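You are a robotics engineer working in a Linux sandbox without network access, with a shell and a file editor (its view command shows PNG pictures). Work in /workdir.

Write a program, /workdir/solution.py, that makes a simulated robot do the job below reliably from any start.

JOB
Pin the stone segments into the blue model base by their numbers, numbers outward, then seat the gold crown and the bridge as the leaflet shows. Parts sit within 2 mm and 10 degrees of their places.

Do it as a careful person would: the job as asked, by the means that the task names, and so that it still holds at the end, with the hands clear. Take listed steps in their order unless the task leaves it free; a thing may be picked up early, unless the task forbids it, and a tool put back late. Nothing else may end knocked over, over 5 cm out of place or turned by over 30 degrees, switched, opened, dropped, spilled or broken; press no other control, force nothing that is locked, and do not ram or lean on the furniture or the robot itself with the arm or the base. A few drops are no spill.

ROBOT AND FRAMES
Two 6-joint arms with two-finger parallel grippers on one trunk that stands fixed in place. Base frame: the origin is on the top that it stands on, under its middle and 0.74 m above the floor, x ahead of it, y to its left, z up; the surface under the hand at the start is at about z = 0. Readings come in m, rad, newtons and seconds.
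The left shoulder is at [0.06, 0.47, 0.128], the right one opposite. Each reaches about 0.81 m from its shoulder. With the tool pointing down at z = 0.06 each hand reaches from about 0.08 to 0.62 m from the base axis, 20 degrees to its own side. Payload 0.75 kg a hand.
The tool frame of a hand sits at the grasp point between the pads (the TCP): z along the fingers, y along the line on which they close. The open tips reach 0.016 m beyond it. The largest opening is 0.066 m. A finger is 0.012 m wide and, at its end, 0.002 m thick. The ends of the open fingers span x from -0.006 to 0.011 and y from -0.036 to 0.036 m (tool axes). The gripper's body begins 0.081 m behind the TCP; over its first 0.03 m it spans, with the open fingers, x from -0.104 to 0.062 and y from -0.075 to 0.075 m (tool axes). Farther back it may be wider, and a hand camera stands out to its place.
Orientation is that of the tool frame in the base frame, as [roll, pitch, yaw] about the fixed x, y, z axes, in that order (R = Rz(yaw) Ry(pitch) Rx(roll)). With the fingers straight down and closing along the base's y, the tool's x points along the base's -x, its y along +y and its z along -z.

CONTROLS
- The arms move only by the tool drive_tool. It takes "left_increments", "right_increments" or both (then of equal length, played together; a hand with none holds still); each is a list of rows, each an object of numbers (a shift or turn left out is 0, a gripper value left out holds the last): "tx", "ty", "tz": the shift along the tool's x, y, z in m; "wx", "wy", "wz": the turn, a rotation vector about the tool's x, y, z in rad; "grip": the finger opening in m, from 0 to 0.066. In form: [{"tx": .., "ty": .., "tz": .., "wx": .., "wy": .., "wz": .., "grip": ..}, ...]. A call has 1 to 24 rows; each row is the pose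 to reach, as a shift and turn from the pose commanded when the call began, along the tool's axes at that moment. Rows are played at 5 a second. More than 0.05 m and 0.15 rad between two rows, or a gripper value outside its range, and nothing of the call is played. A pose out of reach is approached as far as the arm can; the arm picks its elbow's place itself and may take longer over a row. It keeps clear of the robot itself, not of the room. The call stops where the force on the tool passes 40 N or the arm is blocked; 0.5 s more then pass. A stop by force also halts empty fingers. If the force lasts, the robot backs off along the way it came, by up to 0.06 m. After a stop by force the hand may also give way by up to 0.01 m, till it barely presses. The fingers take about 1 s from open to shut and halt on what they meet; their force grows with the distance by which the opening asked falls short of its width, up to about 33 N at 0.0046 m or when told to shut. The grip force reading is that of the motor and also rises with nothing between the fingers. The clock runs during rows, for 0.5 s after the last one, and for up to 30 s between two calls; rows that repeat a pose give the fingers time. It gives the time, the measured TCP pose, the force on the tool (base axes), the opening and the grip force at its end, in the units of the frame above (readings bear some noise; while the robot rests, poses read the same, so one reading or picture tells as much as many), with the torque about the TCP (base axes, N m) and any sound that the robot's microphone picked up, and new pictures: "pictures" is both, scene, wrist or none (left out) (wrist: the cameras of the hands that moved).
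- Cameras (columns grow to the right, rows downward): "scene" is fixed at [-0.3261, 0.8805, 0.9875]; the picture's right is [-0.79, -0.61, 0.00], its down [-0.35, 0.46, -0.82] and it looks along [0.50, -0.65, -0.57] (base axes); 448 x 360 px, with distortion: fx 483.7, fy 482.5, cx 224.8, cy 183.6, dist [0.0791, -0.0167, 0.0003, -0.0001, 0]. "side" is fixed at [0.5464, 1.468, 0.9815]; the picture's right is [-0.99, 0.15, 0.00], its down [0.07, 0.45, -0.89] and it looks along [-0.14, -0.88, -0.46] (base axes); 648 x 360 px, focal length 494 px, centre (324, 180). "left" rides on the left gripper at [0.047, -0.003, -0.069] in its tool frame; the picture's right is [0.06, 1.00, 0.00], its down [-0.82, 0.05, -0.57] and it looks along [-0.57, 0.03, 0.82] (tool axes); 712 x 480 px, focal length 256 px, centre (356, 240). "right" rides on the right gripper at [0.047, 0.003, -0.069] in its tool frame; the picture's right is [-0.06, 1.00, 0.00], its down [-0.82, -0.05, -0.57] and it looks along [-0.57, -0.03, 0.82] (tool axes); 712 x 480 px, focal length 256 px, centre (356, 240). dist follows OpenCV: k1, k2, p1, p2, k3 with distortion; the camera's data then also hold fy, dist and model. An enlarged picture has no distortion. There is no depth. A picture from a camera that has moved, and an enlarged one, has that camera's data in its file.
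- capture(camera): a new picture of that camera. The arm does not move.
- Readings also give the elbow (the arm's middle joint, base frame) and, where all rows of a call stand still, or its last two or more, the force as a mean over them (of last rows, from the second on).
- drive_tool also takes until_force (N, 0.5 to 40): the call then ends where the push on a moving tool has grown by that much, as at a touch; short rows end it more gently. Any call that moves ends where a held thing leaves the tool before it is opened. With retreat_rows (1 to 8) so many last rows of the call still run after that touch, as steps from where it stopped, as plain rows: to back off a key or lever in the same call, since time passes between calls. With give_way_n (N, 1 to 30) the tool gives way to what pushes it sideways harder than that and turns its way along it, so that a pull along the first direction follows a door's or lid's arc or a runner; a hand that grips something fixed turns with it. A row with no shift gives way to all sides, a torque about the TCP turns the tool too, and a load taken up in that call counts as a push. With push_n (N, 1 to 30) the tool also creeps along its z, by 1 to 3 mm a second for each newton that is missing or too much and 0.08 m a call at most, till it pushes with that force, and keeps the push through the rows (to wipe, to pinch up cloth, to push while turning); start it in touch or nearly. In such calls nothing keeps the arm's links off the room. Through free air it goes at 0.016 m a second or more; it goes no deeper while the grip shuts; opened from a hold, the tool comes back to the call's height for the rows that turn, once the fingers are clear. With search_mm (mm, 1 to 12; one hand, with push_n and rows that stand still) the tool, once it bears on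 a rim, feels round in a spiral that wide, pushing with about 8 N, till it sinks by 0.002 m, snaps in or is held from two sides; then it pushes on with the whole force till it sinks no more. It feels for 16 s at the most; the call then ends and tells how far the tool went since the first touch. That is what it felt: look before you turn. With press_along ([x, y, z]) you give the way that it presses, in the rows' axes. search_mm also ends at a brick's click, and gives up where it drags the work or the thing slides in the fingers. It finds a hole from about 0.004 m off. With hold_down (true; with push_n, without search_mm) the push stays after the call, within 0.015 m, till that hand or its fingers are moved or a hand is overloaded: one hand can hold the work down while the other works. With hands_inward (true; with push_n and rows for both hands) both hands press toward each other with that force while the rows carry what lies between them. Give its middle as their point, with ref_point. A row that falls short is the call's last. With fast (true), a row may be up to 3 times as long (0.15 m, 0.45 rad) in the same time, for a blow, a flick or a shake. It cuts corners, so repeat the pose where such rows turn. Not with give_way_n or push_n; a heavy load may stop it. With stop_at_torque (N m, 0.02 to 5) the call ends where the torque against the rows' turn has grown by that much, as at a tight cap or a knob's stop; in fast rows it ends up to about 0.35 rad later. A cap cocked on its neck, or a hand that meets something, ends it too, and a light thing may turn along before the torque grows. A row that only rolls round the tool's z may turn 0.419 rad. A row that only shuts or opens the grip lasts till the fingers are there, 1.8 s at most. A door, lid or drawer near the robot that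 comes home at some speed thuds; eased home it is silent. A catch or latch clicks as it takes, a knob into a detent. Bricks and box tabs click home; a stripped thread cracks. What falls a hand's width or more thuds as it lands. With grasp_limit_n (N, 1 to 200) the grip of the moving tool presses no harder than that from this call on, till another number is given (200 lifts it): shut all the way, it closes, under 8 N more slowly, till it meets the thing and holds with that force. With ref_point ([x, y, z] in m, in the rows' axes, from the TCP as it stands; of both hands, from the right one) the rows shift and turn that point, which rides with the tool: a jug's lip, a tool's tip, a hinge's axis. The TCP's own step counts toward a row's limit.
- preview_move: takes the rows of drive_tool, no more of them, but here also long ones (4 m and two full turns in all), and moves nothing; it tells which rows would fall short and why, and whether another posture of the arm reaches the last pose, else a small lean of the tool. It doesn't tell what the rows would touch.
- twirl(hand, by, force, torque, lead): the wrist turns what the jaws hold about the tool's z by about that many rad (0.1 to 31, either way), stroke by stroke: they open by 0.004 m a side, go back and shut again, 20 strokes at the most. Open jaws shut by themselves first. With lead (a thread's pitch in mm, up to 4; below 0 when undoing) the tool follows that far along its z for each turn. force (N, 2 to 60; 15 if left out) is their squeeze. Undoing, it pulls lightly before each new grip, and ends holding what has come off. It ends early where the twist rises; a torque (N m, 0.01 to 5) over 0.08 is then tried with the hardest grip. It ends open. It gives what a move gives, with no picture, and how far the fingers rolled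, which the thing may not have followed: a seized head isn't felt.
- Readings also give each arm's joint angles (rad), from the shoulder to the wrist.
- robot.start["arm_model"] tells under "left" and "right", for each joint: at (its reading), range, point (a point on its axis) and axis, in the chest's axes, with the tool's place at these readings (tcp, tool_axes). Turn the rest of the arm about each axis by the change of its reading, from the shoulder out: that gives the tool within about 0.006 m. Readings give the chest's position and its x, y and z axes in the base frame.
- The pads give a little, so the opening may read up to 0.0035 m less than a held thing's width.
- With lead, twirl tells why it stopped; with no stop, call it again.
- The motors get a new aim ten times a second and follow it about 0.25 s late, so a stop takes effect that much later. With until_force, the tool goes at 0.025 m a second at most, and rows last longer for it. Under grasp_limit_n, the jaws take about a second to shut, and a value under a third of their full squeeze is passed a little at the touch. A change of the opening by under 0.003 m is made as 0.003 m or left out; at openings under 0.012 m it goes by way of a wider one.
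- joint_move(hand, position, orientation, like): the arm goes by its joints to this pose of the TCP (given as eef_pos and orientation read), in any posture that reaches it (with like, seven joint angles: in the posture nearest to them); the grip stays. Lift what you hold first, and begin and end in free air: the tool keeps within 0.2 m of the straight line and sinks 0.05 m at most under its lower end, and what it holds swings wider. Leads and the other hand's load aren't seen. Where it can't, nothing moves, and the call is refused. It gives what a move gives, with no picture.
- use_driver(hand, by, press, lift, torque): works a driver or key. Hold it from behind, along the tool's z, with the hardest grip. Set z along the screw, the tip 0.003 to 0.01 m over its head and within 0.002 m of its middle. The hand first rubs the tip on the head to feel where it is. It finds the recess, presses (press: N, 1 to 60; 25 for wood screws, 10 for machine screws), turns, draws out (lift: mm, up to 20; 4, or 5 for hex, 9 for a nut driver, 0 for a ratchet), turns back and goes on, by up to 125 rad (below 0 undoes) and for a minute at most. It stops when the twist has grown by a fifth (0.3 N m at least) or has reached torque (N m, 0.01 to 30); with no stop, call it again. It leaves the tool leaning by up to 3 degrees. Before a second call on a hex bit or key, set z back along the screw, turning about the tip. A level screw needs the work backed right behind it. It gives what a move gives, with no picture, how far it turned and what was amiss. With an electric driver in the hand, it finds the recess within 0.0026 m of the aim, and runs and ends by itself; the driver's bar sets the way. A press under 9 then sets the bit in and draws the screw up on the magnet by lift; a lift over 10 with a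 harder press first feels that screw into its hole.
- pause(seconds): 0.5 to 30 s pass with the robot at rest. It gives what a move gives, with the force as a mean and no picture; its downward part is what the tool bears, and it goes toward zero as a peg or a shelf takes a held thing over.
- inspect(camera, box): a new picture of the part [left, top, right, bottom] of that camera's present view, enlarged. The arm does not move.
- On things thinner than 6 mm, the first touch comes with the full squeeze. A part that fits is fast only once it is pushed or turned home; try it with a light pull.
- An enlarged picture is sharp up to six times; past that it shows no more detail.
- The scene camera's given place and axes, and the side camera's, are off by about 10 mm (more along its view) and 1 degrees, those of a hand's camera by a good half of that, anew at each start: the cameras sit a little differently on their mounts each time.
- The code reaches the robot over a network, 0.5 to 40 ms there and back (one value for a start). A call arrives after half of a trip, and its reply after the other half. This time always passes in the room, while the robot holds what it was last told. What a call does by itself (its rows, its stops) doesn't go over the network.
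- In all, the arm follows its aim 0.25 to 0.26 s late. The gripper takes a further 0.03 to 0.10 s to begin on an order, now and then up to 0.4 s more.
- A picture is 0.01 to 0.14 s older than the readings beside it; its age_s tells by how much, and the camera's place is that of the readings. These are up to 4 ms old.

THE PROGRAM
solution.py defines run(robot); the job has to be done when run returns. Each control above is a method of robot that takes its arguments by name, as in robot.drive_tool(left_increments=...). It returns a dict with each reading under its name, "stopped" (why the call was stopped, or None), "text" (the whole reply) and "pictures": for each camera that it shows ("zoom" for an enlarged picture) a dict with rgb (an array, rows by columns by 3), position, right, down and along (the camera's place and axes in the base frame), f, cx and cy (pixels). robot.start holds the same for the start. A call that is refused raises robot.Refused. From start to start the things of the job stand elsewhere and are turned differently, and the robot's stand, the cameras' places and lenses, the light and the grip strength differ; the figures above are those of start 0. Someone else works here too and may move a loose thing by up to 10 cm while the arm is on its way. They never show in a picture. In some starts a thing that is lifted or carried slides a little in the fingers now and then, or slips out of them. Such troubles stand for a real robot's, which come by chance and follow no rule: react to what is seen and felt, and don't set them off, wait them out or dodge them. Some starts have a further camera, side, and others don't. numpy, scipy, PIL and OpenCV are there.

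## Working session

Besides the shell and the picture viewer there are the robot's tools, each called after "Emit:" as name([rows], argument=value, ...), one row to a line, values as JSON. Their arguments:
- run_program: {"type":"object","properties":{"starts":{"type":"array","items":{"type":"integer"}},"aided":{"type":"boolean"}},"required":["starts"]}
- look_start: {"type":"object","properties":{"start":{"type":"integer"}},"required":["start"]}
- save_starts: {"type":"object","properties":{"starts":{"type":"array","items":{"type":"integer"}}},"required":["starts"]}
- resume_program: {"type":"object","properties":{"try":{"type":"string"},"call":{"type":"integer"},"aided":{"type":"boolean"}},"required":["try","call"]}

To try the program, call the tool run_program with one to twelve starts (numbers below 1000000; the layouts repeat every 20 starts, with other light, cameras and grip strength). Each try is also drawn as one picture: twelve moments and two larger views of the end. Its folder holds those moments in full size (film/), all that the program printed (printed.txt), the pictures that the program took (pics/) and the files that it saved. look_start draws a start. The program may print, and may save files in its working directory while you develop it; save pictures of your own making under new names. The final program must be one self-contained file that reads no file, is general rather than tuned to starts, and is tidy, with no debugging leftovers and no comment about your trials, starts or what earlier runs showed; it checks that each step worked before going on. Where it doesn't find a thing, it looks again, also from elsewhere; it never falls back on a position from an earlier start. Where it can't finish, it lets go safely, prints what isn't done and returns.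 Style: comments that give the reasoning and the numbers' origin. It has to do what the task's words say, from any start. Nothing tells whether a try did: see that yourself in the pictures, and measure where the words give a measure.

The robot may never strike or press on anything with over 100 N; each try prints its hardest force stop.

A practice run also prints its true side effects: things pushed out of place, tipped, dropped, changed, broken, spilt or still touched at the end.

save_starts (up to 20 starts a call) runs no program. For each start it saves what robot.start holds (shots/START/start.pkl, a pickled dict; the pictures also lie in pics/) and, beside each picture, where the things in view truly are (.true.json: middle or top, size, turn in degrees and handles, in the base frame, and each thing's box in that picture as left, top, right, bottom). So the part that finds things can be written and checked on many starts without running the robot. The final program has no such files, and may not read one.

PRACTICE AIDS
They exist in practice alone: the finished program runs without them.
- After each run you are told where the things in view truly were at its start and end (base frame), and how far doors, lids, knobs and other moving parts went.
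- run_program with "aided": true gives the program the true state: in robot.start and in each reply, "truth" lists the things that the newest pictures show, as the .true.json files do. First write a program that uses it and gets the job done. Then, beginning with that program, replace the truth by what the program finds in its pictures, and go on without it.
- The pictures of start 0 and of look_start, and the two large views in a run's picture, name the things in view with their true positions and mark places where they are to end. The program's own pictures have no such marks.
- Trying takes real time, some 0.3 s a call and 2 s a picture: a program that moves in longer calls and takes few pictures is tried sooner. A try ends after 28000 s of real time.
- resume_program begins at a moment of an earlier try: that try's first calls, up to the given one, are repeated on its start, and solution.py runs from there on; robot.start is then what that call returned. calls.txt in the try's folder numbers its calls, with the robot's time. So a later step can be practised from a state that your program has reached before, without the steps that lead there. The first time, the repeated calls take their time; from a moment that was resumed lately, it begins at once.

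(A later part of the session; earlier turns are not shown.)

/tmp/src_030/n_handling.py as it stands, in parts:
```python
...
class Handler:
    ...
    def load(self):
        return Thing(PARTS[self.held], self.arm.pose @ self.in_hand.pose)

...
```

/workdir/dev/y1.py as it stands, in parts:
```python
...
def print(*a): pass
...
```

Emit:
run_program(starts=[29,31,33,35,36,37,38,39], aided=true)

```text
start 29: the program ran to its end; ended at 965 s after 718 calls; force stops 0; side effects: none; picture: runs/030_start29/film.png
truly, at the start (base frame, m): blue model base middle [0.301, -0.218, 0.015], turned -88.0 degrees; molar segment middle [0.427, -0.362, 0.004], turned 9.0 degrees; crown die middle [0.197, -0.211, 0.005], turned 87.0 degrees; three-tooth segment middle [0.312, -0.081, 0.018], turned 117.0 degrees; left incisor segment middle [0.195, -0.046, 0.018], turned -166.0 degrees; right incisor segment middle [0.224, -0.305, 0.018], turned -177.0 degrees; canine segment middle [0.395, -0.284, 0.018], turned -26.0 degrees; premolar die middle [0.37, -0.13, 0.003], turned -82.0 degrees; gap segment middle [0.182, -0.413, 0.005], turned -151.0 degrees; bridge die middle [0.403, -0.216, 0.005], turned -40.0 degrees; porcelain bridge middle [0.389, -0.049, 0.026], turned -108.0 degrees; incisal pin middle [0.44, 0.512, 0.049], turned -90.0 degrees; green upper model middle [0.343, 0.505, 0.014], turned -90.0 degrees; die rack middle [0.269, -0.395, 0.009], turned -90.0 degrees; post rack middle [0.439, 0.56, 0.012], turned -90.0 degrees; articulator frame middle [0.307, 0.375, 0.011], turned -90.0 degrees
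truly, at the end (base frame, m): blue model base middle [0.301, -0.218, 0.015], turned -88.0 degrees; molar segment middle [0.316, -0.191, 0.036], turned -174.0 degrees; crown die middle [0.305, -0.193, 0.035], turned -167.0 degrees; three-tooth segment middle [0.291, -0.199, 0.037], turned -153.0 degrees; left incisor segment middle [0.279, -0.211, 0.037], turned -110.0 degrees; right incisor segment middle [0.279, -0.226, 0.037], turned -70.0 degrees; canine segment middle [0.288, -0.236, 0.037], turned -32.0 degrees; premolar die middle [0.298, -0.241, 0.035], turned -18.0 degrees; gap segment middle [0.307, -0.243, 0.032], turned -9.0 degrees; bridge die middle [0.317, -0.244, 0.035], turned -2.0 degrees; gold crown middle [0.306, -0.193, 0.05], turned 13.0 degrees; porcelain bridge middle [0.309, -0.243, 0.05], turned -9.0 degrees; die rack middle [0.269, -0.396, 0.009], turned -90.0 degrees; incisal pin middle [0.44, 0.512, 0.049], turned -90.0 degrees; green upper model middle [0.343, 0.505, 0.014], turned -90.0 degrees; post rack middle [0.439, 0.56, 0.012], turned -90.0 degrees
11 checked; 0 troubles

start 31: the program ran to its end; ended at 956 s after 839 calls; force stops 0; side effects: none; picture: runs/030_start31/film.png
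truly, at the start (base frame, m): blue model base middle [0.327, -0.259, 0.015], turned -65.0 degrees; molar segment middle [0.193, -0.436, 0.004], turned 151.0 degrees; crown die middle [0.358, -0.436, 0.005], turned -86.0 degrees; three-tooth segment middle [0.199, -0.095, 0.018], turned -108.0 degrees; left incisor segment middle [0.156, -0.2, 0.018], turned -78.0 degrees; right incisor segment middle [0.152, -0.345, 0.018], turned 37.0 degrees; canine segment middle [0.218, -0.392, 0.018], turned -87.0 degrees; premolar die middle [0.212, -0.189, 0.003], turned 12.0 degrees; gap segment middle [0.107, -0.325, 0.005], turned 68.0 degrees; bridge die middle [0.156, -0.018, 0.005], turned -43.0 degrees; gold crown middle [0.404, -0.041, 0.026], turned -68.0 degrees; porcelain bridge middle [0.422, -0.087, 0.026], turned -68.0 degrees; incisal pin middle [0.44, 0.462, 0.049], turned -90.0 degrees; green upper model middle [0.343, 0.455, 0.014], turned -90.0 degrees; post rack middle [0.439, 0.51, 0.012], turned -90.0 degrees; die rack middle [0.269, -0.445, 0.009], turned -90.0 degrees
truly, at the end (base frame, m): blue model base middle [0.327, -0.259, 0.015], turned -65.0 degrees; molar segment middle [0.329, -0.229, 0.036], turned -151.0 degrees; crown die middle [0.321, -0.234, 0.035], turned -144.0 degrees; three-tooth segment middle [0.309, -0.246, 0.037], turned -130.0 degrees; left incisor segment middle [0.304, -0.262, 0.037], turned -88.0 degrees; right incisor segment middle [0.31, -0.275, 0.037], turned -46.0 degrees; canine segment middle [0.322, -0.281, 0.037], turned -9.0 degrees; premolar die middle [0.334, -0.282, 0.035], turned 5.0 degrees; gap segment middle [0.342, -0.28, 0.032], turned 13.0 degrees; bridge die middle [0.352, -0.277, 0.035], turned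 21.0 degrees; gold crown middle [0.321, -0.234, 0.05], turned -144.0 degrees; porcelain bridge middle [0.343, -0.28, 0.05], turned 14.0 degrees; incisal pin middle [0.44, 0.462, 0.049], turned -90.0 degrees; die rack middle [0.265, -0.446, 0.009], turned -89.0 degrees; green upper model middle [0.343, 0.455, 0.014], turned -90.0 degrees; post rack middle [0.439, 0.51, 0.012], turned -90.0 degrees
11 checked; 0 troubles

start 33: the program ran to its end; ended at 1006 s after 747 calls; force stops 0; side effects: none; picture: runs/030_start33/film.png
truly, at the start (base frame, m): blue model base middle [0.265, -0.248, 0.015], turned 96.0 degrees; molar segment middle [0.14, -0.339, 0.004], turned 31.0 degrees; crown die middle [0.249, -0.578, 0.005], turned -167.0 degrees; three-tooth segment middle [0.179, -0.02, 0.018], turned -83.0 degrees; left incisor segment middle [0.151, -0.168, 0.018], turned -88.0 degrees; right incisor segment middle [0.342, -0.391, 0.018], turned -171.0 degrees; canine segment middle [0.366, -0.436, 0.018], turned -62.0 degrees; premolar die middle [0.378, 0.016, 0.003], turned 124.0 degrees; gap segment middle [0.277, -0.543, 0.005], turned 78.0 degrees; bridge die middle [0.104, -0.062, 0.005], turned -76.0 degrees; gold crown middle [0.358, -0.066, 0.026], turned -113.0 degrees; porcelain bridge middle [0.339, -0.112, 0.026], turned -113.0 degrees; incisal pin middle [0.44, 0.462, 0.049], turned -90.0 degrees; green upper model middle [0.343, 0.455, 0.014], turned -90.0 degrees; post rack middle [0.439, 0.51, 0.012], turned -90.0 degrees; white mounting plate middle [0.349, 0.55, 0.015], turned -90.0 degrees
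truly, at the end (base frame, m): blue model base middle [0.265, -0.248, 0.015], turned 96.0 degrees; molar segment middle [0.252, -0.276, 0.036], turned 10.0 degrees; crown die middle [0.262, -0.274, 0.035], turned 17.0 degrees; three-tooth segment middle [0.277, -0.266, 0.037], turned 34.0 degrees; left incisor segment middle [0.287, -0.254, 0.037], turned 74.0 degrees; right incisor segment middle [0.286, -0.239, 0.037], turned 115.0 degrees; canine segment middle [0.277, -0.229, 0.037], turned 152.0 degrees; premolar die middle [0.266, -0.225, 0.035], turned 166.0 degrees; gap segment middle [0.257, -0.224, 0.032], turned 175.0 degrees; bridge die middle [0.247, -0.223, 0.035], turned -178.0 degrees; gold crown middle [0.262, -0.274, 0.05], turned -164.0 degrees; porcelain bridge middle [0.256, -0.224, 0.05], turned 175.0 degrees; incisal pin middle [0.44, 0.462, 0.049], turned -90.0 degrees; green upper model middle [0.343, 0.455, 0.014], turned -90.0 degrees; post rack middle [0.439, 0.51, 0.012], turned -90.0 degrees; white mounting plate middle [0.349, 0.55, 0.015], turned -90.0 degrees
11 checked; 1 troubles

start 35: the program ran to its end; ended at 951 s after 726 calls; force stops 0; side effects: none; picture: runs/030_start35/film.png
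truly, at the start (base frame, m): blue model base middle [0.232, -0.218, 0.015], turned -180.0 degrees; molar segment middle [0.146, -0.32, 0.004], turned 96.0 degrees; crown die middle [0.064, -0.221, 0.005], turned 4.0 degrees; three-tooth segment middle [0.113, 0.053, 0.018], turned -38.0 degrees; left incisor segment middle [0.297, 0.005, 0.018], turned 124.0 degrees; right incisor segment middle [0.303, -0.33, 0.018], turned -145.0 degrees; canine segment middle [0.285, -0.466, 0.018], turned -148.0 degrees; premolar die middle [0.129, -0.155, 0.003], turned 4.0 degrees; gap segment middle [0.156, -0.359, 0.005], turned 174.0 degrees; bridge die middle [0.347, 0.001, 0.005], turned -166.0 degrees; gold crown middle [0.327, -0.065, 0.026], turned -65.0 degrees; porcelain bridge middle [0.348, -0.11, 0.026], turned -65.0 degrees; incisal pin middle [0.39, 0.512, 0.049], turned -90.0 degrees; leaflet middle [0.558, 0.375, 0.133], turned -90.0 degrees; post rack middle [0.389, 0.56, 0.012], turned -90.0 degrees; green upper model middle [0.293, 0.505, 0.014], turned -90.0 degrees
truly, at the end (base frame, m): blue model base middle [0.232, -0.218, 0.015], turned -180.0 degrees; molar segment middle [0.258, -0.234, 0.036], turned 95.0 degrees; crown die middle [0.257, -0.223, 0.035], turned 101.0 degrees; three-tooth segment middle [0.251, -0.208, 0.037], turned 117.0 degrees; left incisor segment middle [0.24, -0.196, 0.037], turned 158.0 degrees; right incisor segment middle [0.225, -0.196, 0.037], turned -161.0 degrees; canine segment middle [0.214, -0.205, 0.037], turned -127.0 degrees; premolar die middle [0.209, -0.215, 0.035], turned -110.0 degrees; gap segment middle [0.207, -0.223, 0.032], turned -102.0 degrees; bridge die middle [0.205, -0.233, 0.035],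 turned -94.0 degrees; gold crown middle [0.257, -0.224, 0.05], turned -79.0 degrees; porcelain bridge middle [0.207, -0.225, 0.05], turned -101.0 degrees; die rack middle [0.218, -0.395, 0.009], turned -89.0 degrees; incisal pin middle [0.39, 0.512, 0.049], turned -90.0 degrees; crown stand middle [0.337, -0.092, 0.013], turned -64.0 degrees; leaflet middle [0.558, 0.375, 0.133], turned -90.0 degrees
11 checked; 0 troubles

start 36: the program ran to its end; ended at 952 s after 728 calls; force stops 0; side effects: none; picture: runs/030_start36/film.png
truly, at the start (base frame, m): blue model base middle [0.293, -0.216, 0.015], turned 177.0 degrees; molar segment middle [0.193, -0.236, 0.004], turned -179.0 degrees; crown die middle [0.38, -0.399, 0.005], turned 3.0 degrees; three-tooth segment middle [0.147, 0.005, 0.018], turned -1.0 degrees; left incisor segment middle [0.12, -0.084, 0.018], turned 107.0 degrees; right incisor segment middle [0.094, -0.174, 0.018], turned 123.0 degrees; canine segment middle [0.267, -0.308, 0.018], turned 175.0 degrees; premolar die middle [0.399, -0.223, 0.003], turned 66.0 degrees; gap segment middle [0.147, -0.332, 0.005], turned 69.0 degrees; bridge die middle [0.274, 0.062, 0.005], turned -147.0 degrees; gold crown middle [0.355, 0.009, 0.026], turned -114.0 degrees; porcelain bridge middle [0.335, -0.036, 0.026], turned -114.0 degrees; crown stand middle [0.343, -0.016, 0.013], turned -114.0 degrees; die rack middle [0.219, -0.035, 0.009], turned -90.0 degrees; purple bite record middle [0.2, 0.14, 0.004], turned -90.0 degrees; upper arm middle [0.326, 0.16, 0.008], turned -90.0 degrees
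truly, at the end (base frame, m): blue model base middle [0.293, -0.216, 0.015], turned 177.0 degrees; molar segment middle [0.318, -0.234, 0.036], turned 91.0 degrees; crown die middle [0.318, -0.223, 0.035], turned 97.0 degrees; three-tooth segment middle [0.313, -0.208, 0.037], turned 116.0 degrees; left incisor segment middle [0.302, -0.195, 0.037], turned 155.0 degrees; right incisor segment middle [0.287, -0.194, 0.037], turned -164.0 degrees; canine segment middle [0.276, -0.202, 0.037], turned -127.0 degrees; premolar die middle [0.27, -0.212, 0.035], turned -113.0 degrees; gap segment middle [0.267, -0.22, 0.032], turned -105.0 degrees; bridge die middle [0.265, -0.23, 0.035], turned -97.0 degrees; gold crown middle [0.318, -0.223, 0.05], turned -82.0 degrees; porcelain bridge middle [0.267, -0.221, 0.05], turned -104.0 degrees; die rack middle [0.217, -0.395, 0.009], turned -88.0 degrees; incisal pin middle [0.39, 0.512, 0.049], turned -90.0 degrees; articulator frame middle [0.257, 0.375, 0.011], turned -90.0 degrees; green upper model middle [0.293, 0.505, 0.014], turned -90.0 degrees
11 checked; 1 troubles

start 37: the program ran to its end; ended at 1097 s after 829 calls; force stops 0; side effects: none; picture: runs/030_start37/film.png
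truly, at the start (base frame, m): blue model base middle [0.232, -0.194, 0.015], turned -89.0 degrees; molar segment middle [0.174, -0.285, 0.004], turned 109.0 degrees; crown die middle [0.373, -0.283, 0.005], turned 24.0 degrees; three-tooth segment middle [0.228, 0.084, 0.018], turned 7.0 degrees; left incisor segment middle [0.138, -0.101, 0.018], turned 61.0 degrees; right incisor segment middle [0.104, -0.306, 0.018], turned 115.0 degrees; canine segment middle [0.121, -0.269, 0.018], turned 1.0 degrees; premolar die middle [0.273, -0.096, 0.003], turned -154.0 degrees; gap segment middle [0.058, -0.224, 0.005], turned -143.0 degrees; bridge die middle [0.277, -0.404, 0.005], turned -57.0 degrees; gold crown middle [0.356, -0.005, 0.026], turned -83.0 degrees; porcelain bridge middle [0.362, -0.054, 0.026], turned -83.0 degrees; incisal pin middle [0.39, 0.512, 0.049], turned -90.0 degrees; leaflet middle [0.558, 0.375, 0.133], turned -90.0 degrees; post rack middle [0.389, 0.56, 0.012], turned -90.0 degrees; green upper model middle [0.293, 0.505, 0.014], turned -90.0 degrees
truly, at the end (base frame, m): blue model base middle [0.232, -0.194, 0.015], turned -89.0 degrees; molar segment middle [0.247, -0.167, 0.036], turned -174.0 degrees; crown die middle [0.237, -0.169, 0.035], turned -168.0 degrees; three-tooth segment middle [0.222, -0.175, 0.037], turned -151.0 degrees; left incisor segment middle [0.21, -0.187, 0.037], turned -110.0 degrees; right incisor segment middle [0.211, -0.201, 0.037], turned -68.0 degrees; canine segment middle [0.219, -0.212, 0.037], turned -32.0 degrees; premolar die middle [0.23, -0.217, 0.035], turned -19.0 degrees; gap segment middle [0.238, -0.219, 0.032], turned -10.0 degrees; bridge die middle [0.248, -0.22, 0.035],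 turned -3.0 degrees; gold crown middle [0.237, -0.169, 0.05], turned 12.0 degrees; porcelain bridge middle [0.24, -0.219, 0.05], turned -9.0 degrees; die rack middle [0.219, -0.395, 0.009], turned -90.0 degrees; incisal pin middle [0.39, 0.512, 0.049], turned -90.0 degrees; leaflet middle [0.558, 0.375, 0.133], turned -90.0 degrees; leaflet middle [0.562, -0.227, 0.133], turned -96.0 degrees
11 checked; 2 troubles

start 38: the program ran to its end; ended at 951 s after 699 calls; force stops 0; side effects: none; picture: runs/030_start38/film.png
truly, at the start (base frame, m): blue model base middle [0.31, -0.197, 0.015], turned -81.0 degrees; molar segment middle [0.208, -0.271, 0.004], turned -8.0 degrees; crown die middle [0.404, -0.492, 0.005], turned 171.0 degrees; three-tooth segment middle [0.22, 0.018, 0.018], turned -155.0 degrees; left incisor segment middle [0.169, -0.196, 0.018], turned 109.0 degrees; right incisor segment middle [0.416, -0.278, 0.018], turned -124.0 degrees; canine segment middle [0.408, -0.341, 0.018], turned 125.0 degrees; premolar die middle [0.216, -0.183, 0.003], turned -49.0 degrees; gap segment middle [0.194, -0.361, 0.005], turned -22.0 degrees; bridge die middle [0.231, 0.106, 0.008], turned 77.0 degrees; gold crown middle [0.352, 0.012, 0.026], turned -72.0 degrees; porcelain bridge middle [0.368, -0.035, 0.026], turned -72.0 degrees; die rack middle [0.269, -0.035, 0.009], turned -90.0 degrees; crown stand middle [0.361, -0.014, 0.013], turned -72.0 degrees; purple bite record middle [0.218, 0.15, 0.004], turned -96.0 degrees; upper arm middle [0.375, 0.16, 0.008], turned -90.0 degrees
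truly, at the end (base frame, m): blue model base middle [0.31, -0.197, 0.015], turned -81.0 degrees; molar segment middle [0.322, -0.168, 0.036], turned -167.0 degrees; crown die middle [0.312, -0.171, 0.035], turned -160.0 degrees; three-tooth segment middle [0.298, -0.179, 0.037], turned -140.0 degrees; left incisor segment middle [0.288, -0.193, 0.037], turned -103.0 degrees; right incisor segment middle [0.29, -0.207, 0.037], turned -61.0 degrees; canine segment middle [0.3, -0.217, 0.037], turned -24.0 degrees; premolar die middle [0.311, -0.22, 0.035], turned -11.0 degrees; gap segment middle [0.32, -0.221, 0.032], turned -2.0 degrees; bridge die middle [0.33, -0.221, 0.035], turned 5.0 degrees; gold crown middle [0.312, -0.172, 0.05], turned -161.0 degrees; porcelain bridge middle [0.321, -0.221, 0.05], turned -2.0 degrees; die rack middle [0.267, -0.395, 0.009], turned -90.0 degrees; articulator frame middle [0.307, 0.375, 0.011], turned -90.0 degrees; incisal pin middle [0.44, 0.512, 0.049], turned -90.0 degrees; green upper model middle [0.343, 0.505, 0.014], turned -90.0 degrees
11 checked; 0 troubles

start 39: the program ran to its end; ended at 1027 s after 740 calls; force stops 0; side effects: none; picture: runs/030_start39/film.png
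truly, at the start (base frame, m): blue model base middle [0.257, -0.192, 0.015], turned -175.0 degrees; molar segment middle [0.233, -0.289, 0.004], turned 99.0 degrees; crown die middle [0.417, -0.329, 0.005], turned -122.0 degrees; three-tooth segment middle [0.219, 0.023, 0.018], turned -128.0 degrees; left incisor segment middle [0.106, -0.175, 0.018], turned -143.0 degrees; right incisor segment middle [0.33, -0.331, 0.018], turned -176.0 degrees; canine segment middle [0.353, -0.474, 0.018], turned 11.0 degrees; premolar die middle [0.4, 0.065, 0.003], turned -72.0 degrees; gap segment middle [0.116, -0.249, 0.005], turned -4.0 degrees; bridge die middle [0.141, -0.31, 0.005], turned 175.0 degrees; gold crown middle [0.344, -0.011, 0.026], turned -57.0 degrees; porcelain bridge middle [0.372, -0.052, 0.026], turned -57.0 degrees; incisal pin middle [0.44, 0.512, 0.049], turned -90.0 degrees; green upper model middle [0.343, 0.505, 0.014], turned -90.0 degrees; die rack middle [0.269, -0.395, 0.009], turned -90.0 degrees; post rack middle [0.439, 0.56, 0.012], turned -90.0 degrees
truly, at the end (base frame, m): blue model base middle [0.257, -0.192, 0.015], turned -175.0 degrees; molar segment middle [0.285, -0.205, 0.036], turned 100.0 degrees; crown die middle [0.283, -0.195, 0.035], turned 106.0 degrees; three-tooth segment middle [0.275, -0.18, 0.037], turned 122.0 degrees; left incisor segment middle [0.262, -0.17, 0.037], turned 164.0 degrees; right incisor segment middle [0.248, -0.17, 0.037], turned -155.0 degrees; canine segment middle [0.238, -0.18, 0.037], turned -118.0 degrees; premolar die middle [0.234, -0.191, 0.035], turned -104.0 degrees; gap segment middle [0.232, -0.199, 0.032], turned -96.0 degrees; bridge die middle [0.232, -0.209, 0.035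], turned -89.0 degrees; gold crown middle [0.283, -0.195, 0.05], turned -74.0 degrees; porcelain bridge middle [0.232, -0.201, 0.05], turned -96.0 degrees; die rack middle [0.266, -0.395, 0.009], turned -90.0 degrees; incisal pin middle [0.44, 0.512, 0.049], turned -90.0 degrees; green upper model middle [0.343, 0.505, 0.014], turned -90.0 degrees; die rack middle [0.269, -0.035, 0.009], turned -90.0 degrees
11 checked; 0 troubles
```

```bash
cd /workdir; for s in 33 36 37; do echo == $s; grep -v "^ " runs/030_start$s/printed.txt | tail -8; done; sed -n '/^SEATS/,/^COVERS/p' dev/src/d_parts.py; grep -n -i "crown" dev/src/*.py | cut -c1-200
```

```text
== 33
11 checked; 1 troubles
== 36
11 checked; 1 troubles
== 37
11 checked; 2 troubles
SEATS = {"crown": (28.2, 0.0, 0.0), "bridge": (-20.2, 0.0, 0.0)}


def placed(rings, x, y, angle):
    return carry(shift(x, y, 0) @ turn("z", angle * DEG), np.reshape(rings, (-1, 3))).reshape(np.shape(rings))


def oval(length, width, squareness, z):
    angles = (np.arange(16) + 0.5) * np.pi / 8
    ring = np.column_stack([np.cos(angles), np.sin(angles)])
    ring /= (abs(ring) ** squareness).sum(1, keepdims=True) ** (1 / squareness)
    return np.column_stack([ring * (length, width), np.full(16, z)])


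def stone_body(profile, cuts):
    """The cross-section, swept in an arc from one cut face through the pin's axis to the other."""
    ring = [(0, y, z) for y, z in profile] + [(0, -y, z) for y, z in reversed(profile)]
    arc = np.polyfit((-1, 0, 1), (cuts[0], (0, 0, 0), cuts[1]), 2)
    return Loft([placed(ring, *np.polyval(arc, along)) for along in np.linspace(-1, 1, 5)], "stone")


def top_piece(kind, x, y, angle):
    if kind in STUMPS:
        return Loft(placed([rounded(length, width, 0.5, z) for length, width, z in STUMPS[kind]], x, y, angle),
                    "red", crease=60 * DEG, trust=0.7)
    length, width, height, square_x, square_y, plan = TEETH[kind]
    rings = [oval(length * np.sqrt(1 - (0.98 * share) ** square_x), width * np.sqrt(1 - (0.98 * share) ** square_y),
                  plan, PROFILE[2][1] + share * height) for share in (0, 0.3, 0.55, 0.75, 0.9, 1)]
    return Loft(placed(rings, x, y, angle), "stone", crease=np.pi, trust=0.4, spacing=1.2)


def segment_shape(number):
    profile = GAP_PROFILE if number == 8 else DIE_PROFILE if number in (2, 7, 9) else PROFILE
    return Shape([stone_body(profile, CUTS[number]),
                  Loft([rectangle(*section) for section in PIN], "brass", crease=15 * DEG)] +
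                 [top_piece(*top) for top in TOPS[number]])


# Each cap covers the segments with these numbers, and has the axes of the middle one.
COVERS = {"crown": (2,), "bridge": (7, 8, 9)}
dev/src/d_parts.py:31:# The crown and the bridge's three teeth: sections (half length, half width, z) from the rim up.
dev/src/d_parts.py:37:# lengths and widths, and where (x, y and turn) the crown and the bridge sit.
dev/src/d_parts.py:40:SEATS = {"crown": (28.2, 0.0, 0.0), "bridge": (-20.2, 0.0, 0.0)}
dev/src/d_parts.py:79:COVERS = {"crown": (2,), "bridge": (7, 8, 9)}
dev/src/d_parts.py:91:                       "gold" if name == "crown" else "white", crease=np.pi) for number in COVERS[name]])
dev/src/d_parts.py:107:ON_BASE = {**SLOTS, "crown": SLOTS[2] @ shift(0, 0, DIE_PROFILE[2][1] * MM),
dev/src/k_recognition.py:21:    elif name == "crown":
dev/src/k_recognition.py:29:    """How far (m, rad) a part's pose is from another; the crown looks the same after half a turn."""
dev/src/k_recognition.py:31:    halves = (0, np.pi) if name == "crown" else (0,)
dev/src/n_handling.py:27:                for half in ((0, np.pi) if name == "crown" else (0,))]
dev/src/o_job.py:124:          else "All nine segments, the crown and the bridge are seated.")
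```

```bash
cd /workdir && ls runs/030_start29 runs/030_start29/film; ls runs/030_start29/pics | tail -30 | tr '\n' ' '; sed -n 28,45p dev/src/d_parts.py; sed -n 84,110p dev/src/d_parts.py; sed -n 1,45p dev/src/k_recognition.py; sed -n 1,70p dev/src/n_handling.py; ls shots | head -30 | tr '\n' ' '; python3 - <<'EOF'
import json,glob
for f in sorted(glob.glob('/workdir/shots/0/pics/*.true.json'))[:4]:
    for t in (lambda d: d if isinstance(d,list) else d.get('things',d))(json.load(open(f))):
        if isinstance(t,dict) and any(k in json.dumps(t) for k in ('gold crown','porcelain bridge')): print(f[-22:],t)
EOF
```

```text
runs/030_start29:
calls.txt
dev.txt
film
film.png
log.pkl
pics
printed.txt
solution.py

runs/030_start29/film:
00_0s.png
01_41s.png
02_70s.png
03_112s.png
04_164s.png
05_241s.png
06_308s.png
07_428s.png
08_589s.png
09_770s.png
10_854s.png
11_965s.png
744_zoom.json 744_zoom.png 748_zoom.json 748_zoom.png 749_zoom.json 749_zoom.png 753_zoom.json 753_zoom.png 754_zoom.json 754_zoom.png 757_zoom.json 757_zoom.png 758_zoom.json 758_zoom.png 759_zoom.json 759_zoom.png 760_zoom.json 760_zoom.png 761_zoom.json 761_zoom.png 762_zoom.json 762_zoom.png 765_zoom.json 765_zoom.png 766_zoom.json 766_zoom.png 767_zoom.json 767_zoom.png 768_zoom.json 768_zoom.png         5: [("central", 3.35, -0.3, -10.0), ("lateral", -4.2, -0.45, 12.0)],
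        6: [("canine", 3.55, -0.15, -6.0), ("premolar", -3.75, -0.3, 6.0)],
        7: [("small", 0.0, 0.0, 0.0)], 8: [], 9: [("large", 0.0, 0.0, 0.0)]}
# The crown and the bridge's three teeth: sections (half length, half width, z) from the rim up.
MOLAR_CAP = [(4.55, 4.8, 0.0), (4.95, 5.35, 3.5), (4.8, 5.1, 5.65), (4.35, 4.4, 7.2), (2.7, 2.8, 7.9)]
CAPS = {2: MOLAR_CAP, 9: MOLAR_CAP,
        7: [(3.15, 3.95, 0.0), (3.35, 4.45, 3.6), (3.3, 4.15, 5.65), (2.9, 3.6, 7.1), (1.8, 3.0, 7.9)],
        8: [(4.2, 4.75, 0.0), (4.55, 5.35, 3.5), (4.5, 5.0, 5.75), (4.0, 4.35, 7.3), (2.5, 2.7, 7.9)]}
# The stand: its plate's length, width and thickness, how high the posts reach, their
# lengths and widths, and where (x, y and turn) the crown and the bridge sit.
PLATE = (100.5, 40.1, 9.7, 22.0)
POSTS = {2: (8.0, 8.75), 7: (6.1, 7.8), 9: (8.0, 8.75)}
SEATS = {"crown": (28.2, 0.0, 0.0), "bridge": (-20.2, 0.0, 0.0)}


def placed(rings, x, y, angle):
    return carry(shift(x, y, 0) @ turn("z", angle * DEG), np.reshape(rings, (-1, 3))).reshape(np.shape(rings))

    covered = COVERS[name]
    pose = inverse(SLOTS[covered[len(covered) // 2]]) @ SLOTS[number]
    return placed(rings, *pose[:2, 3] / MM, heading(pose) / DEG)


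def cap_shape(name):
    return Shape([Loft(over_segment(name, number, [oval(length, width, 3.2, z) for length, width, z in CAPS[number]]),
                       "gold" if name == "crown" else "white", crease=np.pi) for number in COVERS[name]])


def stand_shape():
    length, width, top, post_top = PLATE
    posts = [placed(over_segment(name, number, [rectangle(*POSTS[number], z) for z in (top, post_top)]), *SEATS[name])
             for name in COVERS for number in COVERS[name] if number in POSTS]
    return Shape([Loft([rounded(length, width, 2.5, z) for z in (1, top)], "dark", crease=50 * DEG, spacing=1.5)] +
                 [Loft(rings, "black") for rings in posts])


SEGMENTS = {number: segment_shape(number) for number in CUTS}
PARTS = {**SEGMENTS, **{name: cap_shape(name) for name in COVERS}}
STAND = stand_shape()
ON_STAND = {name: shift(x * MM, y * MM, PLATE[3] * MM) @ turn("z", angle * DEG)
            for name, (x, y, angle) in SEATS.items()}
ON_BASE = {**SLOTS, "crown": SLOTS[2] @ shift(0, 0, DIE_PROFILE[2][1] * MM),
           "bridge": SLOTS[8] @ shift(0, 0, DIE_PROFILE[2][1] * MM)}




# ---------------------------------------------------------------------------
# Telling which part lies how
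# ---------------------------------------------------------------------------

def resting(shape, down):
    """The pose in which a shape rests on the level z = 0, with a way in its own axes downward."""
    pose = np.eye(4)
    pose[:3, :3] = Rotation.align_vectors([(0, 0, -1)], [down])[0].as_matrix()
    middle = carry(pose, shape.middle)
    return shift(-middle[0], -middle[1], -carry(pose, shape.corners)[:, 2].min()) @ pose


def rests(name):
    """The ways in which a part rests: upright, on an end (a cut face), on a side or upside down."""
    if name in SEGMENTS:
        left, right = (cut[2] * DEG for cut in CUTS[name])
        downs = [(0, 0, -1), (-np.cos(left), -np.sin(left), 0), (np.cos(right), np.sin(right), 0), (0, 1, 0),
                 (0, -1, 0)]
    elif name == "crown":
        downs = [(0, 0, -1), (1, 0, 0), (0, 1, 0), (0, 0, 1)]
    else:
        downs = [(0, 0, -1), (0, 1, 0), (0, -1, 0), (0, 0, 1)]
    return np.array([resting(PARTS[name], down) for down in downs])


def error_of(name, pose, goal):
    """How far (m, rad) a part's pose is from another; the crown looks the same after half a turn."""
    middle = shift(*PARTS[name].middle)
    halves = (0, np.pi) if name == "crown" else (0,)
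    return min((gap_between(pose @ middle, goal @ middle @ turn("z", half)) for half in halves), key=lambda gap: gap[1])


PAINTS = ("stone", "brass", "red", "gold", "white")


class View:
    """A picture in which parts are sought, and the things that may hide them."""

    def __init__(self, colours, others):
        self.picture = colours.picture
        self.blockers = [hand_in(self.picture)] + [thing for thing in others if in_sight(self.picture, thing)]
        red, blue = colours.red, colours.blueness
        warm = np.clip((red - blue - 0.25) / 0.2, 0, 1)


# ---------------------------------------------------------------------------
# Picking up and putting in
# ---------------------------------------------------------------------------

PIN_LENGTH = -PIN[-1][2] * MM
STUMP_HEIGHT = 4.2 * MM


def socket(name, local, holder):
    """The Place of a part on its pin or stump. With two thirds of that entered, it slides home by itself."""
    depth = PIN_LENGTH if name in SEGMENTS else STUMP_HEIGHT
    return Place(local, holder, depth, 0.35 * depth)


class Handler:
    """Moves parts from place to place."""

    def __init__(self, scout):
        self.scout, self.mover, self.arm, self.scene = scout, scout.mover, scout.arm, scout.scene
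        self.held = None        # the name of the part in the hand
        self.in_hand = None     # its Fit in the hand's axes

    def seats(self, name):
        return [socket(name, ON_BASE[name] @ turn("z", half), self.scene.base)
                for half in ((0, np.pi) if name == "crown" else (0,))]

    def rack_places(self, name):
        scene = self.scene
        places = [socket(name, slot @ turn("z", half), rack)
                  for rack in scene.racks for slot in rack.shape.slots for half in (0, np.pi) if name in SEGMENTS]
        others = list(scene.parts.values()) + scene.spots
        return [place for place in places if clearances(place.pose[None, :3, 3] + (0, 0, 5 * MM), others)[0] > 12 * MM]

    def table_places(self, name):
        # A segment would not stay standing on its pin.
        steady = rests(name)[1:] if name in SEGMENTS else rests(name)
        return [Place(shift(*point, 0) @ turn("z", yaw) @ rest, slack=0.6 * MM)
                for point in self.scene.free for yaw in np.arange(8) * np.pi / 4 for rest in steady]

    def plan(self, name):
        """The grip (pose and width) for a part, and the Place to take it to next."""
        grips, start, ignore = grips_for(name), None, []
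        if self.held:
            grips += Grips(inverse(self.in_hand.pose)[None], np.array([self.arm.opening + SQUEEZE]), np.zeros(1))
        else:
            part = self.scene.parts[name]
            start, ignore = Place(part.pose), [part]
            # What lies on the table shows its height there better than the calibration does. It has
            # more slack than a stop on the table, so that a grip which was planned for a stop still does.
            foot = carry(part.pose, part.shape.corners)[:, 2].min()
            if foot < 3 * MM:
                start = Place(shift(0, 0, -foot) @ part.pose, slack=1.0 * MM)
        racks, table = self.rack_places(name), self.table_places(name)
        # First the quick search; last one in which a finger may brush what lies close by.
        for stops, leeway, limit in ((racks, 0.5 * MM, 6.5), (racks + table, 0.5 * MM, 20),
                                     (racks + table, 2.8 * MM, np.inf)):
            cost, grip, place = Route(self.mover, grips, start, self.seats(name), stops, ignore,
                                      leeway).first_step(limit)
            if cost < limit:
                dev(" plan", name, "cost %.1f" % cost, "tilt %d" % (np.arccos(-grips.poses[grip][2, 2]) / DEG), "w %.0f" % (grips.widths[grip] / MM), "to", "table" if place.holder is None else "base" if place.holder is self.scene.base else "rack")  # dev
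                return grips.poses[grip], grips.widths[grip], place
        raise Cramped("there is no way to take it to its place")

    def opening_for(self, hand, width, ignore, most):
        """The widest opening round a part, up to so much more than its width, for which there is room."""
        spares = np.linspace(most, SPARE_OPENING / 2, 5)
        return width + next((spare for spare in spares if room_to_work(self.mover, hand, width, spare, ignore) > 0),
                            spares[-1])
0 1 10 11 12 13 14 15 16 17 18 19 2 3 4 5 6 7 8 9 ics/000_left.true.json {'name': 'porcelain bridge', 'centre': [0.365, -0.029, 0.026], 'size': [0.028, 0.011, 0.008], 'yaw': -91.0, 'tilt': 0, 'foot_top_z': [0.022, 0.03]}
cs/000_right.true.json {'name': 'porcelain bridge', 'centre': [0.365, -0.029, 0.026], 'size': [0.028, 0.011, 0.008], 'yaw': -91.0, 'tilt': 0, 'foot_top_z': [0.022, 0.03], 'box': [691, 41, 712, 55]}
cs/000_scene.true.json {'name': 'porcelain bridge', 'centre': [0.365, -0.029, 0.026], 'size': [0.028, 0.011, 0.008], 'yaw': -91.0, 'tilt': 0, 'foot_top_z': [0.022, 0.03], 'box': [231, 215, 238, 223]}
ics/000_side.true.json {'name': 'porcelain bridge', 'centre': [0.365, -0.029, 0.026], 'size': [0.028, 0.011, 0.008], 'yaw': -91.0, 'tilt': 0, 'foot_top_z': [0.022, 0.03]}
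```

View /workdir/runs/030_start29/film.png

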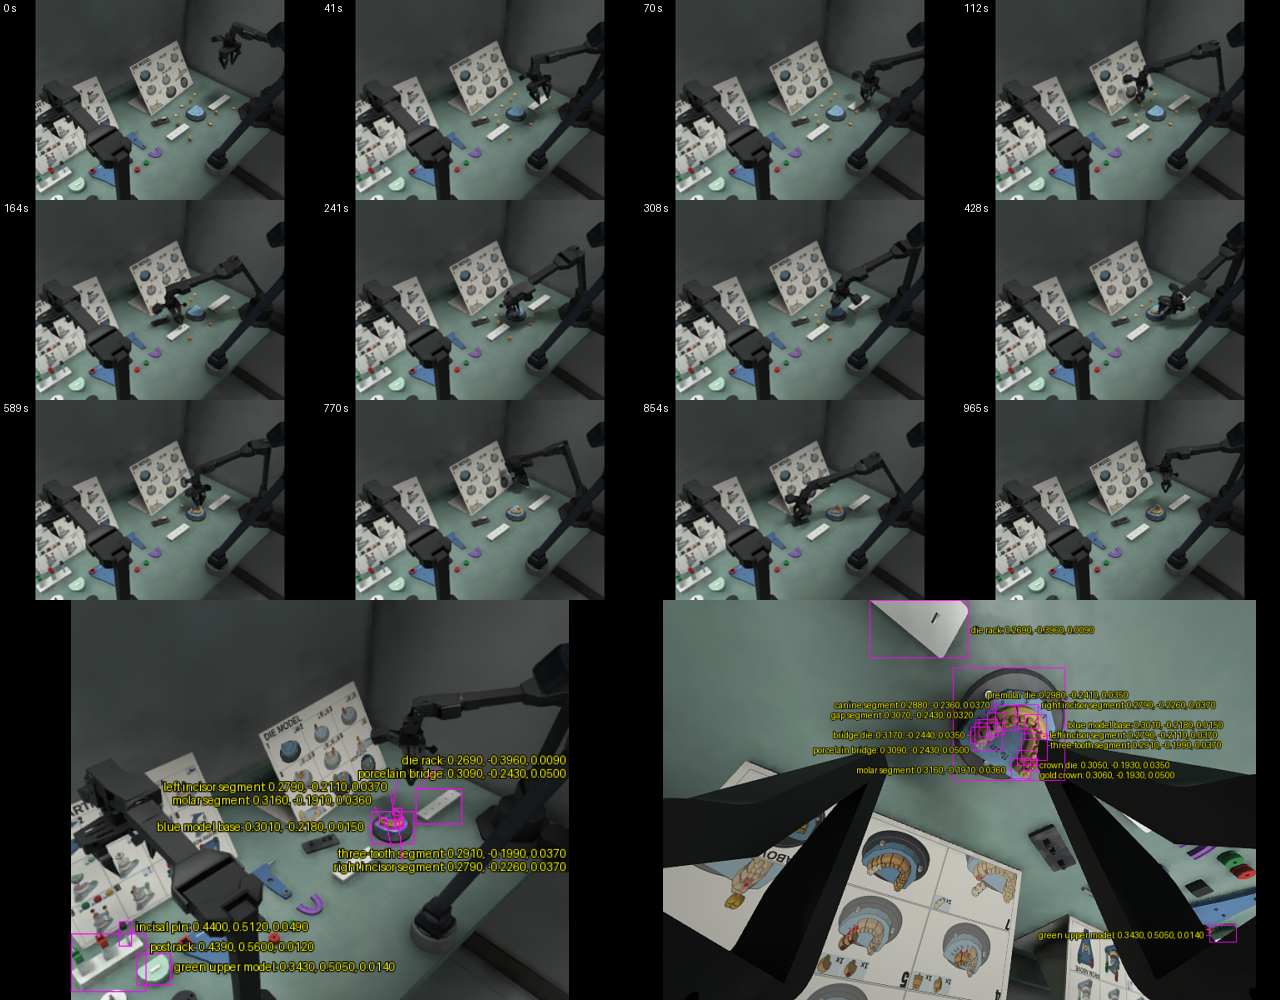

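```bash
cd /workdir && grep -n -E "check crown|plan crown|stand |plan bridge|in hand" runs/030_start29/dev.txt | tail -12; sed -n '/plan crown/,/check crown/p' runs/030_start29/dev.txt | cut -c1-150 | head -50; cat dev/vw.py
```

```text
5:  46   48s p14 stand 0.69 [402, -357] [('crown', np.float64(0.87), 38), ('bridge', np.float64(0.92), 226)]
287: 610  835s p156  plan crown cost 1.8 tilt 25 w 11 to base
303: 645  880s p165   check crown m0.98 (-0.2 -0.0 0.1 | 0.5 0.0 -0.1) None
306: 647  880s p165  plan bridge cost 0.7 tilt 0 w 11 to base
333: 690  933s p180   check crown m0.97 (-0.2 -0.0 0.2 | -0.2 -0.5 -0.3) None
 610  835s p156  plan crown cost 1.8 tilt 25 w 11 to base
 614  844s p157     fit crown m0.95 n60 (-2.2 0.2 -1.5 | -0.2 0.1 0.4)
 621  854s p157  grip 9.3 of 10.6 18.8
 623  856s p158     fit crown m0.90 n27 (0.3 0.1 0.4 | -0.0 1.7 -0.0)
 627  862s p159     fit crown m0.92 n27 (-0.2 -0.0 0.1 | -0.1 0.4 -0.0)
 628  862s p160     fit base m0.90 n1655 (0.3 -0.1 -0.3 | -0.2 -0.0 0.1)
 629  864s p160 SNAP insert crown
 630  864s p161     fit base m0.89 n837 (0.3 0.2 0.1 | -0.2 0.1 -0.0)
 631  864s p162     fit crown m0.99 n27 (-0.1 -0.0 0.1 | -0.1 0.4 0.0)
 635  869s p162   over [-0.   0.3  9.3]
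 636  871s p162   in [-0.1 -0.   1.1] [3.1, 2.9, 1.5]
 637  872s p162   down [-0.3 -0.   1. ] [-1.3, -0.1, 0.3]
 638  872s p163     fit crown m0.89 n14 (-0.0 0.0 0.0 | 0.2 0.1 -0.0)
 638  872s p163   seen [-0.3  0.   1. ]
 644  880s p164     fit base m0.91 n1711 (0.2 -0.6 -0.3 | 0.1 0.1 -0.0)
 645  880s p165     fit crown m0.98 n49 (-0.2 -0.0 0.1 | 0.5 0.0 -0.1)
 645  880s p165   check crown m0.98 (-0.2 -0.0 0.1 | 0.5 0.0 -0.1) None
"""python3 vw.py RUN cols scale pic... : pictures of a run with the fits drawn (prefix r = raw)."""
from dbg import *
import sys
def shape_of(n,opening=0.02):
    return {**PARTS,'base':model_with(()),'BASE':BASE,'rack0':RACKS[0],'rack1':RACKS[1],'stand':STAND,'spot':SPOT}.get(n) or hand_shape(round(opening,3))
def picture(D,i):
    l=dict(D['pics'][i]); l['rgb']=cv2.imdecode(l['jpg'],1); p=Picture(l,l['pose']); p.reading,p.opening,p.hand=l['reading'],l['opening'],l['hand']; return p
def blockers_of(f,p): return [Thing(shape_of(n,p.opening),T) for n,T in f['blockers']]
if __name__=='__main__':
    D=load_run(sys.argv[1]); ims=[]; labels=[]
    for a in sys.argv[4:]:
        i=int(a.lstrip('r')); p=picture(D,i); im=show(p)
        if a[0]!='r':
            for f in D['fits']:
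                if f['pic']==i: draw(im,p,shape_of(f['shape']),f['fit'][0],blockers_of(f,p))
        ims.append(im); labels.append(i)
    cv2.imwrite('/tmp/m.png',mont(ims,int(sys.argv[2]),float(sys.argv[3]),labels))
```

```bash
cd /workdir/dev && python3 vw.py 030_start29 3 0.7 r14 r157 r159 r162 r165 r180 && python3 -c "
import cv2; print(cv2.imread('/tmp/m.png').shape)"
```

```text
(672, 1494, 3)
```

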